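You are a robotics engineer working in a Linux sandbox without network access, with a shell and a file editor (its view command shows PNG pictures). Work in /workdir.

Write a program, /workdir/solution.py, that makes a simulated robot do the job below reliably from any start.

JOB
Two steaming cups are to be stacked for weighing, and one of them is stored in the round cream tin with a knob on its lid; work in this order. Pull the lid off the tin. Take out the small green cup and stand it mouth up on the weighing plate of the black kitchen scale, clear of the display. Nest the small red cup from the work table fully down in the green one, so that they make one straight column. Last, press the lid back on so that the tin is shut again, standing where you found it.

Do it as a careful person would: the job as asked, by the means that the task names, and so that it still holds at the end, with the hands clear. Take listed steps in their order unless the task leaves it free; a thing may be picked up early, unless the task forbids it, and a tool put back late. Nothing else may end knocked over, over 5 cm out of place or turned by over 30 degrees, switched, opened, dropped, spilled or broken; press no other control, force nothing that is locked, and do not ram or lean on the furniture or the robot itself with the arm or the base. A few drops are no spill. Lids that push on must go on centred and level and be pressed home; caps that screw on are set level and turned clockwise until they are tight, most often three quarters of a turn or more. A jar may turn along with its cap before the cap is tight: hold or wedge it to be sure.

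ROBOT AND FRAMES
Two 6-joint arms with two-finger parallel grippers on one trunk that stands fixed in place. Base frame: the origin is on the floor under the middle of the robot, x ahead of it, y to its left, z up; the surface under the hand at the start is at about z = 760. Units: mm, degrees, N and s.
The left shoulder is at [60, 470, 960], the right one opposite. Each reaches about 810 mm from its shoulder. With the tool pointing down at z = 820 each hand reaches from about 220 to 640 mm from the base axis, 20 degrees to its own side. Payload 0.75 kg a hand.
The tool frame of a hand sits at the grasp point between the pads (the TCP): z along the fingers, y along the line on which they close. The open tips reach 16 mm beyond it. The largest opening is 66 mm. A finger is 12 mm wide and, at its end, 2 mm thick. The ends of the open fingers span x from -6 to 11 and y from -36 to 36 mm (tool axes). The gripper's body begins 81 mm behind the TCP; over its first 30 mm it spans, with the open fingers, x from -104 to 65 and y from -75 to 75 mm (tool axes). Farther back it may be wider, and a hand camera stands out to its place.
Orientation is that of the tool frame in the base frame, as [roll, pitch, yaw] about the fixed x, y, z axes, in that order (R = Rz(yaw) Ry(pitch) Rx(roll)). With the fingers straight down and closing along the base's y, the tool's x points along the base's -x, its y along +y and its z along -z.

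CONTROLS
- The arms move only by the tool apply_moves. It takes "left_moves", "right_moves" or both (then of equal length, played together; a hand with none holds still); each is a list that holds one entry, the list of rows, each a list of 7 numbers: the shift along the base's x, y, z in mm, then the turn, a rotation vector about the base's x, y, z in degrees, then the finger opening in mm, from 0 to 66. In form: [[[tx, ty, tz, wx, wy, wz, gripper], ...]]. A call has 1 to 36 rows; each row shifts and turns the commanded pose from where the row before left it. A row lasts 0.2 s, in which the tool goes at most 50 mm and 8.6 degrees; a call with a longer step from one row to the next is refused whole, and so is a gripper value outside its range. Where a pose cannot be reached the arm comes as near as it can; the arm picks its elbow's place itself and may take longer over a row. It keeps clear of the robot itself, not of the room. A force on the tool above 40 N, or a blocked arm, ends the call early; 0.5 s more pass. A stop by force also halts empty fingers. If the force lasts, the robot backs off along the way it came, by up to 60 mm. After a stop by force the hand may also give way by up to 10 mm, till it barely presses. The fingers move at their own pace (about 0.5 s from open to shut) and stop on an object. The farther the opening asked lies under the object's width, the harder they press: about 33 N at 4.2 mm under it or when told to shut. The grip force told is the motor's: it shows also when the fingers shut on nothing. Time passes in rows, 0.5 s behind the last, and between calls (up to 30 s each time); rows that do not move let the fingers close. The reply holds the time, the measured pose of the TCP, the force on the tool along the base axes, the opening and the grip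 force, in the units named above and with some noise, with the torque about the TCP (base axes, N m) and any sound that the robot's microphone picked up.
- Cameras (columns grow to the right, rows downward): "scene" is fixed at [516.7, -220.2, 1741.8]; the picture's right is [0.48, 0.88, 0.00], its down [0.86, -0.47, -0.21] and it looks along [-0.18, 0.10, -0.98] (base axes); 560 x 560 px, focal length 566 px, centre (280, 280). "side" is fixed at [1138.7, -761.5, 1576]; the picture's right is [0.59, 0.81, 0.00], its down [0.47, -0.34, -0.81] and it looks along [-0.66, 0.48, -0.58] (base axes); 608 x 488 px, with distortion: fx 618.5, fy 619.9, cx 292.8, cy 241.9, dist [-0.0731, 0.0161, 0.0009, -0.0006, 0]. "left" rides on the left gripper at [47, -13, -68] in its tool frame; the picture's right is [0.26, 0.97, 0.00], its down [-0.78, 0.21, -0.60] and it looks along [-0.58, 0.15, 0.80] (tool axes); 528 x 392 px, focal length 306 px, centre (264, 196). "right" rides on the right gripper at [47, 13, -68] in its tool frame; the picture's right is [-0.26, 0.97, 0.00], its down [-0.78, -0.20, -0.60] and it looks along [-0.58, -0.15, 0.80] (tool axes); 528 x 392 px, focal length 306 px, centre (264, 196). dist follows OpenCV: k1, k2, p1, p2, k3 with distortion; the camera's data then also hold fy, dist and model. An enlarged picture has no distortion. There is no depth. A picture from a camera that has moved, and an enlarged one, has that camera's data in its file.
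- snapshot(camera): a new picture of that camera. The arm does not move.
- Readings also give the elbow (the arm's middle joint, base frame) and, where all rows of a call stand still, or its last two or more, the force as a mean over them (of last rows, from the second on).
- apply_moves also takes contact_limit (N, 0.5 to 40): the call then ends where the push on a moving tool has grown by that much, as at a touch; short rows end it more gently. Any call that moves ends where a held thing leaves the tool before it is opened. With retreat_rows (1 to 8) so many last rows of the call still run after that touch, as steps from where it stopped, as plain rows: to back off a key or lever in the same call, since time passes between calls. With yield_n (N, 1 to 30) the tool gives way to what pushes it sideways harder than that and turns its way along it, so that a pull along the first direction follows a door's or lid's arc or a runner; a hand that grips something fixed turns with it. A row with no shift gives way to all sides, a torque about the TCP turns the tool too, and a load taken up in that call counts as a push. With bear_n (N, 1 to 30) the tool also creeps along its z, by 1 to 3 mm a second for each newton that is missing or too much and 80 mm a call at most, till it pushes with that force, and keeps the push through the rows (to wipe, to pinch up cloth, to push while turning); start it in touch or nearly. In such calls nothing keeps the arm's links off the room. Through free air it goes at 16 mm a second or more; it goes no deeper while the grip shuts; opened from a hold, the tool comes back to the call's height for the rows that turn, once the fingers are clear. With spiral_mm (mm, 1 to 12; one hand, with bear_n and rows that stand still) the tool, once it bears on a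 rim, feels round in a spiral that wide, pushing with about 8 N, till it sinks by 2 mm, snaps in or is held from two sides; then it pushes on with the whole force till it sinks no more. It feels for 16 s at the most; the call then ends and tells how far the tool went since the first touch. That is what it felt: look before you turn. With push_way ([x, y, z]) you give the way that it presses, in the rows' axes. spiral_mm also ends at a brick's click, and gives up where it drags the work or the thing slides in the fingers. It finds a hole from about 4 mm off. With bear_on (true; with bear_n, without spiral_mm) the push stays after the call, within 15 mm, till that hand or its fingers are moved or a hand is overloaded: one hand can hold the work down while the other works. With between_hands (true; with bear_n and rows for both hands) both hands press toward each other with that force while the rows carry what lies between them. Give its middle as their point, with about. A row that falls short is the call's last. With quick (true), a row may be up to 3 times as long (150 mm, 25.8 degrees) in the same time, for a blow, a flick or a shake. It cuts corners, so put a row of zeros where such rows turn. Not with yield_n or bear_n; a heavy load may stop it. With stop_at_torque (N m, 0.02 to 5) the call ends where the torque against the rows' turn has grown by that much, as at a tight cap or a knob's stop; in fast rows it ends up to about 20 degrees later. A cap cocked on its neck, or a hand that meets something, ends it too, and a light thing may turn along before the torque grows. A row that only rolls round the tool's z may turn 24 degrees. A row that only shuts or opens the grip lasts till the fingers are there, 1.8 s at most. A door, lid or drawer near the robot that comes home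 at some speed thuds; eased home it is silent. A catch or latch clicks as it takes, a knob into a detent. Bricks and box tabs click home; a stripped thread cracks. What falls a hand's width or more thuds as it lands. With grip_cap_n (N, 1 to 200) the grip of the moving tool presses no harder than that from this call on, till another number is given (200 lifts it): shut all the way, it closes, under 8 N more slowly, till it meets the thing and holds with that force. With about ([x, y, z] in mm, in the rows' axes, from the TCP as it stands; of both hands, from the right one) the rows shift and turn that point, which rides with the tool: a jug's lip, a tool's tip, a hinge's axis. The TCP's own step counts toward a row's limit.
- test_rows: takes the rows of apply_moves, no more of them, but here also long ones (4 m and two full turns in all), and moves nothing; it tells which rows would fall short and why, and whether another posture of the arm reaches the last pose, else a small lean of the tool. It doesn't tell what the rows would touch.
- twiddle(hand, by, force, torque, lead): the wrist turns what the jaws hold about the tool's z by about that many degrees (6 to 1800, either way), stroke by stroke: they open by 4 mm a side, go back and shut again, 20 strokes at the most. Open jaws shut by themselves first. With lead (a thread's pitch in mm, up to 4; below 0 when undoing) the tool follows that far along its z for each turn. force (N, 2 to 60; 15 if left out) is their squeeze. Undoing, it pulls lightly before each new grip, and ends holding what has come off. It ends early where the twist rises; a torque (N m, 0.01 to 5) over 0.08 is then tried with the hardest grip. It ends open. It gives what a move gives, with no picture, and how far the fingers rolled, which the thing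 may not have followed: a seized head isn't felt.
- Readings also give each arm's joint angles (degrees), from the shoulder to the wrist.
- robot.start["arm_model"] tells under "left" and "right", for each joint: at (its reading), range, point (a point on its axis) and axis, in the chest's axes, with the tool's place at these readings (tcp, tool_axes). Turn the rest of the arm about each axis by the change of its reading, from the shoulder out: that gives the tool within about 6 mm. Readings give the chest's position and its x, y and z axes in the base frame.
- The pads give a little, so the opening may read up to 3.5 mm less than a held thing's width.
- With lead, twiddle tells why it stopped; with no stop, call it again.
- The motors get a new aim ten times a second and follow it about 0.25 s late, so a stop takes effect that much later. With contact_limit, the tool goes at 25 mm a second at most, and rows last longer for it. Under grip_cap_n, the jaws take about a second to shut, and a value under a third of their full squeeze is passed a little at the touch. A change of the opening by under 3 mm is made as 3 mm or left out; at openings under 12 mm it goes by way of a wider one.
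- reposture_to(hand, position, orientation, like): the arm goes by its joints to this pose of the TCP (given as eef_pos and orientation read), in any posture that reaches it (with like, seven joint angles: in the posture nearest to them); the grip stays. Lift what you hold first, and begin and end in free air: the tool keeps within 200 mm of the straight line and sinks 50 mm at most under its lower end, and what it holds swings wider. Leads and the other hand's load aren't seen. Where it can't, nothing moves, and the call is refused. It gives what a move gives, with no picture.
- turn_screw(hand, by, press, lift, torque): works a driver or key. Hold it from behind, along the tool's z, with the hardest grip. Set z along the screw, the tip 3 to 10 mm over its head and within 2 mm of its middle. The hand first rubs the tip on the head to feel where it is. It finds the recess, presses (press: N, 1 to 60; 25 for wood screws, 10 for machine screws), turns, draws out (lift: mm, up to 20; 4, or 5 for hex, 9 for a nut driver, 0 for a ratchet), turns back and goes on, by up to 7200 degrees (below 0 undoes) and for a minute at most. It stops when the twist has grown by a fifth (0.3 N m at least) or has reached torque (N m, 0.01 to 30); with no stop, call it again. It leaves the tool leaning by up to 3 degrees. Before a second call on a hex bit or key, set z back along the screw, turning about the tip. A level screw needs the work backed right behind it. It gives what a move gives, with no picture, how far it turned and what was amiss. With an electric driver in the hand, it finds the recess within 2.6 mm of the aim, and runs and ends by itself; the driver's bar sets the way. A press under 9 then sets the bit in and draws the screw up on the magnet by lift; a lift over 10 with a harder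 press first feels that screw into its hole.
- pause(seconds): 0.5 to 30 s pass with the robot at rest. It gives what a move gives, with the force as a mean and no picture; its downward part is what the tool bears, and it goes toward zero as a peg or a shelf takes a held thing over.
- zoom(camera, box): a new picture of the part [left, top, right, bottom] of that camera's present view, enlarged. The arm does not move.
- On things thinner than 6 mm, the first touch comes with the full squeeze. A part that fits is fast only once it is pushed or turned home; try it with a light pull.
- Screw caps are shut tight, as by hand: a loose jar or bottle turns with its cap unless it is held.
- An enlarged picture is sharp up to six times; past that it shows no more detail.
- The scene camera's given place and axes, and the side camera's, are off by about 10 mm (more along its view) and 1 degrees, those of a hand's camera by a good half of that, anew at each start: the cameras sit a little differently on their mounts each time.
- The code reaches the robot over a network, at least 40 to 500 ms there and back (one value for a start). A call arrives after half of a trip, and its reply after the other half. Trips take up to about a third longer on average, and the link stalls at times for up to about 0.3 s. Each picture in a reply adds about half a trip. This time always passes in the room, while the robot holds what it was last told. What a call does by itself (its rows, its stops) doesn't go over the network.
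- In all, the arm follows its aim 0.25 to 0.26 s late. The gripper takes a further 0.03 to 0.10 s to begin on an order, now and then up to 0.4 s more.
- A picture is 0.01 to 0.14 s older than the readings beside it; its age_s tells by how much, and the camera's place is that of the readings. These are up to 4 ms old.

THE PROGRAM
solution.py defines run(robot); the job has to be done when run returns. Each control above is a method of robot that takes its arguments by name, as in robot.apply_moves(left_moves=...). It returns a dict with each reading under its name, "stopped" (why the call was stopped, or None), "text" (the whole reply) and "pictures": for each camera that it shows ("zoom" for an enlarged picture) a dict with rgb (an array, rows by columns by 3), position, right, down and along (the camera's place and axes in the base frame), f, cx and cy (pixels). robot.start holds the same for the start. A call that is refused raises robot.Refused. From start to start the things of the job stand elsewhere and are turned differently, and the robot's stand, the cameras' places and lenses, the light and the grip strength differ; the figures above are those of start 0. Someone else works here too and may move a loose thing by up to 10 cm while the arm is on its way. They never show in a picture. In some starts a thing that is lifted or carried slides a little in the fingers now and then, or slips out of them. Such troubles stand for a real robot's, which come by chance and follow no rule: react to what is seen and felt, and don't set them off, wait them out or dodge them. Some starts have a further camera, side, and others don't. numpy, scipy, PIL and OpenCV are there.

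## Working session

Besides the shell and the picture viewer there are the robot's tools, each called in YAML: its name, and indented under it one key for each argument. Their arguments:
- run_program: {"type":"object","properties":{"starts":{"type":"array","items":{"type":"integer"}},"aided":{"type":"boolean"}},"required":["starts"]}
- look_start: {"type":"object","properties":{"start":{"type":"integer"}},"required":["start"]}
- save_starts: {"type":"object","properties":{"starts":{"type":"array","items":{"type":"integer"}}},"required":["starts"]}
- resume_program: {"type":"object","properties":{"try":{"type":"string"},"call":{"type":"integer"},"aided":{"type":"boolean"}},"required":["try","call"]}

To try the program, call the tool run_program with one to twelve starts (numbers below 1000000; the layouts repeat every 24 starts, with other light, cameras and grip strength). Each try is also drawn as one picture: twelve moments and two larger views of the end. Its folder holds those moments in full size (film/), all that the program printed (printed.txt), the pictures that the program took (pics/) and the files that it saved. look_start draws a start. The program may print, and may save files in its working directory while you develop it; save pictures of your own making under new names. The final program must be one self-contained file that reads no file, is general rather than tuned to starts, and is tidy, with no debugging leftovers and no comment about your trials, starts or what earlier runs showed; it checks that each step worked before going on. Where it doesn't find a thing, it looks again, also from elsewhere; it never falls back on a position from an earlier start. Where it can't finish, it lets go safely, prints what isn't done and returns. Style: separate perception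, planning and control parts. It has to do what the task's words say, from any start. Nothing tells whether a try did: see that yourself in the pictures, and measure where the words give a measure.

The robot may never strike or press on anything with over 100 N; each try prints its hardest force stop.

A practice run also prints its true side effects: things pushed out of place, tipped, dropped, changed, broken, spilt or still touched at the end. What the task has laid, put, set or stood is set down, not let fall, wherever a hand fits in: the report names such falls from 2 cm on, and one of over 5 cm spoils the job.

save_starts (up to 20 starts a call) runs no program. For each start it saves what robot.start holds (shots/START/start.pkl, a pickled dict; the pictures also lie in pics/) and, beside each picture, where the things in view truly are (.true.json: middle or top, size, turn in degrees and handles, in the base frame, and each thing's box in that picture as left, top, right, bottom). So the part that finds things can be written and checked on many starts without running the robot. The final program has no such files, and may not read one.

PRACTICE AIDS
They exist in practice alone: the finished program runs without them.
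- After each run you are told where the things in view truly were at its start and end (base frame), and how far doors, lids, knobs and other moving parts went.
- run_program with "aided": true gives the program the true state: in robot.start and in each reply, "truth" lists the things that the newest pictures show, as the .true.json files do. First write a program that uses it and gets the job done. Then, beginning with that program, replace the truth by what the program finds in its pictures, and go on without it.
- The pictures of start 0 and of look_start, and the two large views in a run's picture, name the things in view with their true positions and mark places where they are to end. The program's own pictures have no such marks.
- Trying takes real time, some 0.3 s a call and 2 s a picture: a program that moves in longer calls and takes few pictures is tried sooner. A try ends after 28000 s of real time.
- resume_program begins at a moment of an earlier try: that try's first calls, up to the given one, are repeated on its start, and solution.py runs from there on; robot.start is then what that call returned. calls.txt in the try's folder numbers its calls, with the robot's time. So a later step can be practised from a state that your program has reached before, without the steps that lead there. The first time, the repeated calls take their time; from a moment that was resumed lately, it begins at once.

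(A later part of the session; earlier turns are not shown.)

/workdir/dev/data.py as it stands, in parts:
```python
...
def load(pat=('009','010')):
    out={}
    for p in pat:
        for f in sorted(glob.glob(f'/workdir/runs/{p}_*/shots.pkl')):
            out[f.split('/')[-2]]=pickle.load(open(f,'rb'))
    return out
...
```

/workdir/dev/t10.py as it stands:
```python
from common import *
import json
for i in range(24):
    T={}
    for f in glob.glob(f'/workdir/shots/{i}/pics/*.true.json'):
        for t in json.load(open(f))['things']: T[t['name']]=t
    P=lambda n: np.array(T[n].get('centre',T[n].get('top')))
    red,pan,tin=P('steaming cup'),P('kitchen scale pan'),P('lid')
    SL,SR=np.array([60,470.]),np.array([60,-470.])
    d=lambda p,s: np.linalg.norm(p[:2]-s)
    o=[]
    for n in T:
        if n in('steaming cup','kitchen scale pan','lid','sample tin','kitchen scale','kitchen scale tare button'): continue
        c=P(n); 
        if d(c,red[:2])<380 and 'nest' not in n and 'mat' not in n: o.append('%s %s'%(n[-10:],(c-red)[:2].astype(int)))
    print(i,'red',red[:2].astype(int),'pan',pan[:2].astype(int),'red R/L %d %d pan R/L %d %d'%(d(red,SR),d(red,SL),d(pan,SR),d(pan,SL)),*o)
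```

View /workdir/view/m.png

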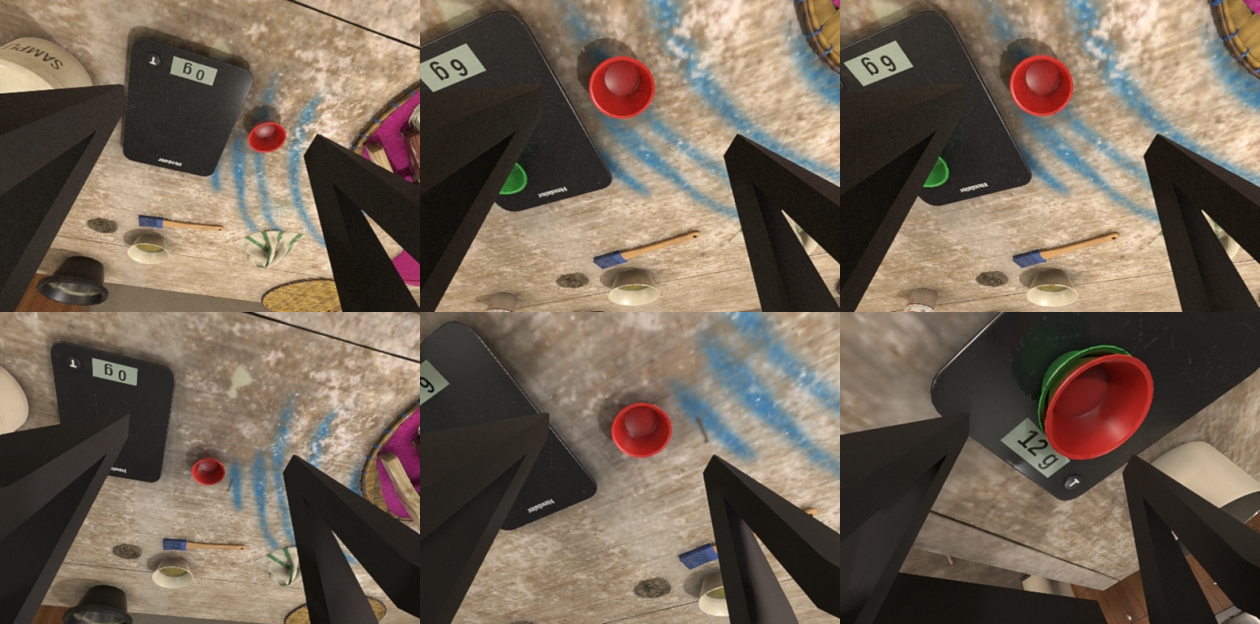

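```bash
cd /workdir; python3 dev/t10.py 2>/dev/null | cut -c1-70 || true; cd dev; python3 t10.py | cut -c1-64; python3 - <<'E'
import pickle
for k in ('5','2'):
    L=pickle.load(open(f'/workdir/runs/021_start{k}/log.pkl','rb'))
    print([(e['n'],e['width']) for e in L if e['cam'] in('left','right') and e['load'] and e['load'][0]!='lid'])
E
```

```text
0 red [403  39] pan [ 544 -160] red R/L 613 550 pan R/L 574 794 ss plu
1 red [495  14] pan [ 564 -160] red R/L 650 630 pan R/L 591 806 ss plu
2 red [513 185] pan [468 -45] red R/L 796 535 pan R/L 589 657
3 red [314 236] pan [356  90] red R/L 750 345 pan R/L 633 481
4 red [470 184] pan [429  40] red R/L 771 499 pan R/L 629 566
5 red [432 214] pan [468  74] red R/L 778 451 pan R/L 680 568
6 red [257 229] pan [396  90] red R/L 726 311 pan R/L 653 507
7 red [261 182] pan [438  40] red R/L 682 351 pan R/L 634 572
8 red [502  91] pan [468 -77] red R/L 714 582 pan R/L 566 682
9 red [315 175] pan [346  40] red R/L 693 389 pan R/L 584 516
10 red [318 148] pan [468 -94] red R/L 669 412 pan R/L 554 696
11 red [354 194] pan [429  40] red R/L 726 403 pan R/L 629 566
12 red [346 103] pan [468 -79] red R/L 640 465 pan R/L 565 684
13 red [437 188] pan [458 -10] red R/L 758 470 pan R/L 608 623
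14 red [369 139] pan [468 -43] red R/L 682 452 pan R/L 590 655
15 red [345 142] pan [ 468 -135] red R/L 675 434 pan R/L 527 729
16 red [472 273] pan [468 128] red R/L 849 456 pan R/L 723 532
17 red [430 112] pan [468 -74] red R/L 689 514 pan R/L 568 680
18 red [459  85] pan [ 518 -124] red R/L 683 554 pan R/L 574 750
19 red [420 171] pan [466 -10] red R/L 735 467 pan R/L 613 628
20 red [527  79] pan [468 -82] red R/L 720 609 pan R/L 563 686
21 red [401 135] pan [467 -10] red R/L 694 478 pan R/L 614 629
22 red [284 -23] pan [ 349 -160] red R/L 499 541 pan R/L 423 693
23 red [434 279] pan [359  90] red R/L 837 419 pan R/L 634 483
0 red [403  39] pan [ 544 -160] red R/L 613 550 pan R/L 574 794 
1 red [495  14] pan [ 564 -160] red R/L 650 630 pan R/L 591 806 
2 red [513 185] pan [468 -45] red R/L 796 535 pan R/L 589 657
3 red [314 236] pan [356  90] red R/L 750 345 pan R/L 633 481
4 red [470 184] pan [429  40] red R/L 771 499 pan R/L 629 566
5 red [432 214] pan [468  74] red R/L 778 451 pan R/L 680 568
6 red [257 229] pan [396  90] red R/L 726 311 pan R/L 653 507
7 red [261 182] pan [438  40] red R/L 682 351 pan R/L 634 572
8 red [502  91] pan [468 -77] red R/L 714 582 pan R/L 566 682
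9 red [315 175] pan [346  40] red R/L 693 389 pan R/L 584 516
10 red [318 148] pan [468 -94] red R/L 669 412 pan R/L 554 696
11 red [354 194] pan [429  40] red R/L 726 403 pan R/L 629 566
12 red [346 103] pan [468 -79] red R/L 640 465 pan R/L 565 684
13 red [437 188] pan [458 -10] red R/L 758 470 pan R/L 608 623
14 red [369 139] pan [468 -43] red R/L 682 452 pan R/L 590 655
15 red [345 142] pan [ 468 -135] red R/L 675 434 pan R/L 527 729
16 red [472 273] pan [468 128] red R/L 849 456 pan R/L 723 532
17 red [430 112] pan [468 -74] red R/L 689 514 pan R/L 568 680
18 red [459  85] pan [ 518 -124] red R/L 683 554 pan R/L 574 750
19 red [420 171] pan [466 -10] red R/L 735 467 pan R/L 613 628
20 red [527  79] pan [468 -82] red R/L 720 609 pan R/L 563 686
21 red [401 135] pan [467 -10] red R/L 694 478 pan R/L 614 629
22 red [284 -23] pan [ 349 -160] red R/L 499 541 pan R/L 423 693
23 red [434 279] pan [359  90] red R/L 837 419 pan R/L 634 483
[(54, 4.3), (57, 4.3), (89, 0.4), (109, 0.0), (129, 0.0), (149, 0.0), (171, 0.0), (191, 0.0), (213, 0.0), (237, 0.0), (259, 0.0), (279, 0.0), (299, 0.0), (319, 0.0), (343, 0.0)]
[(61, 3.0), (64, 2.0), (97, 1.9), (101, 0.0), (125, 2.2), (128, 2.1), (129, 2.1), (131, 1.9)]
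```

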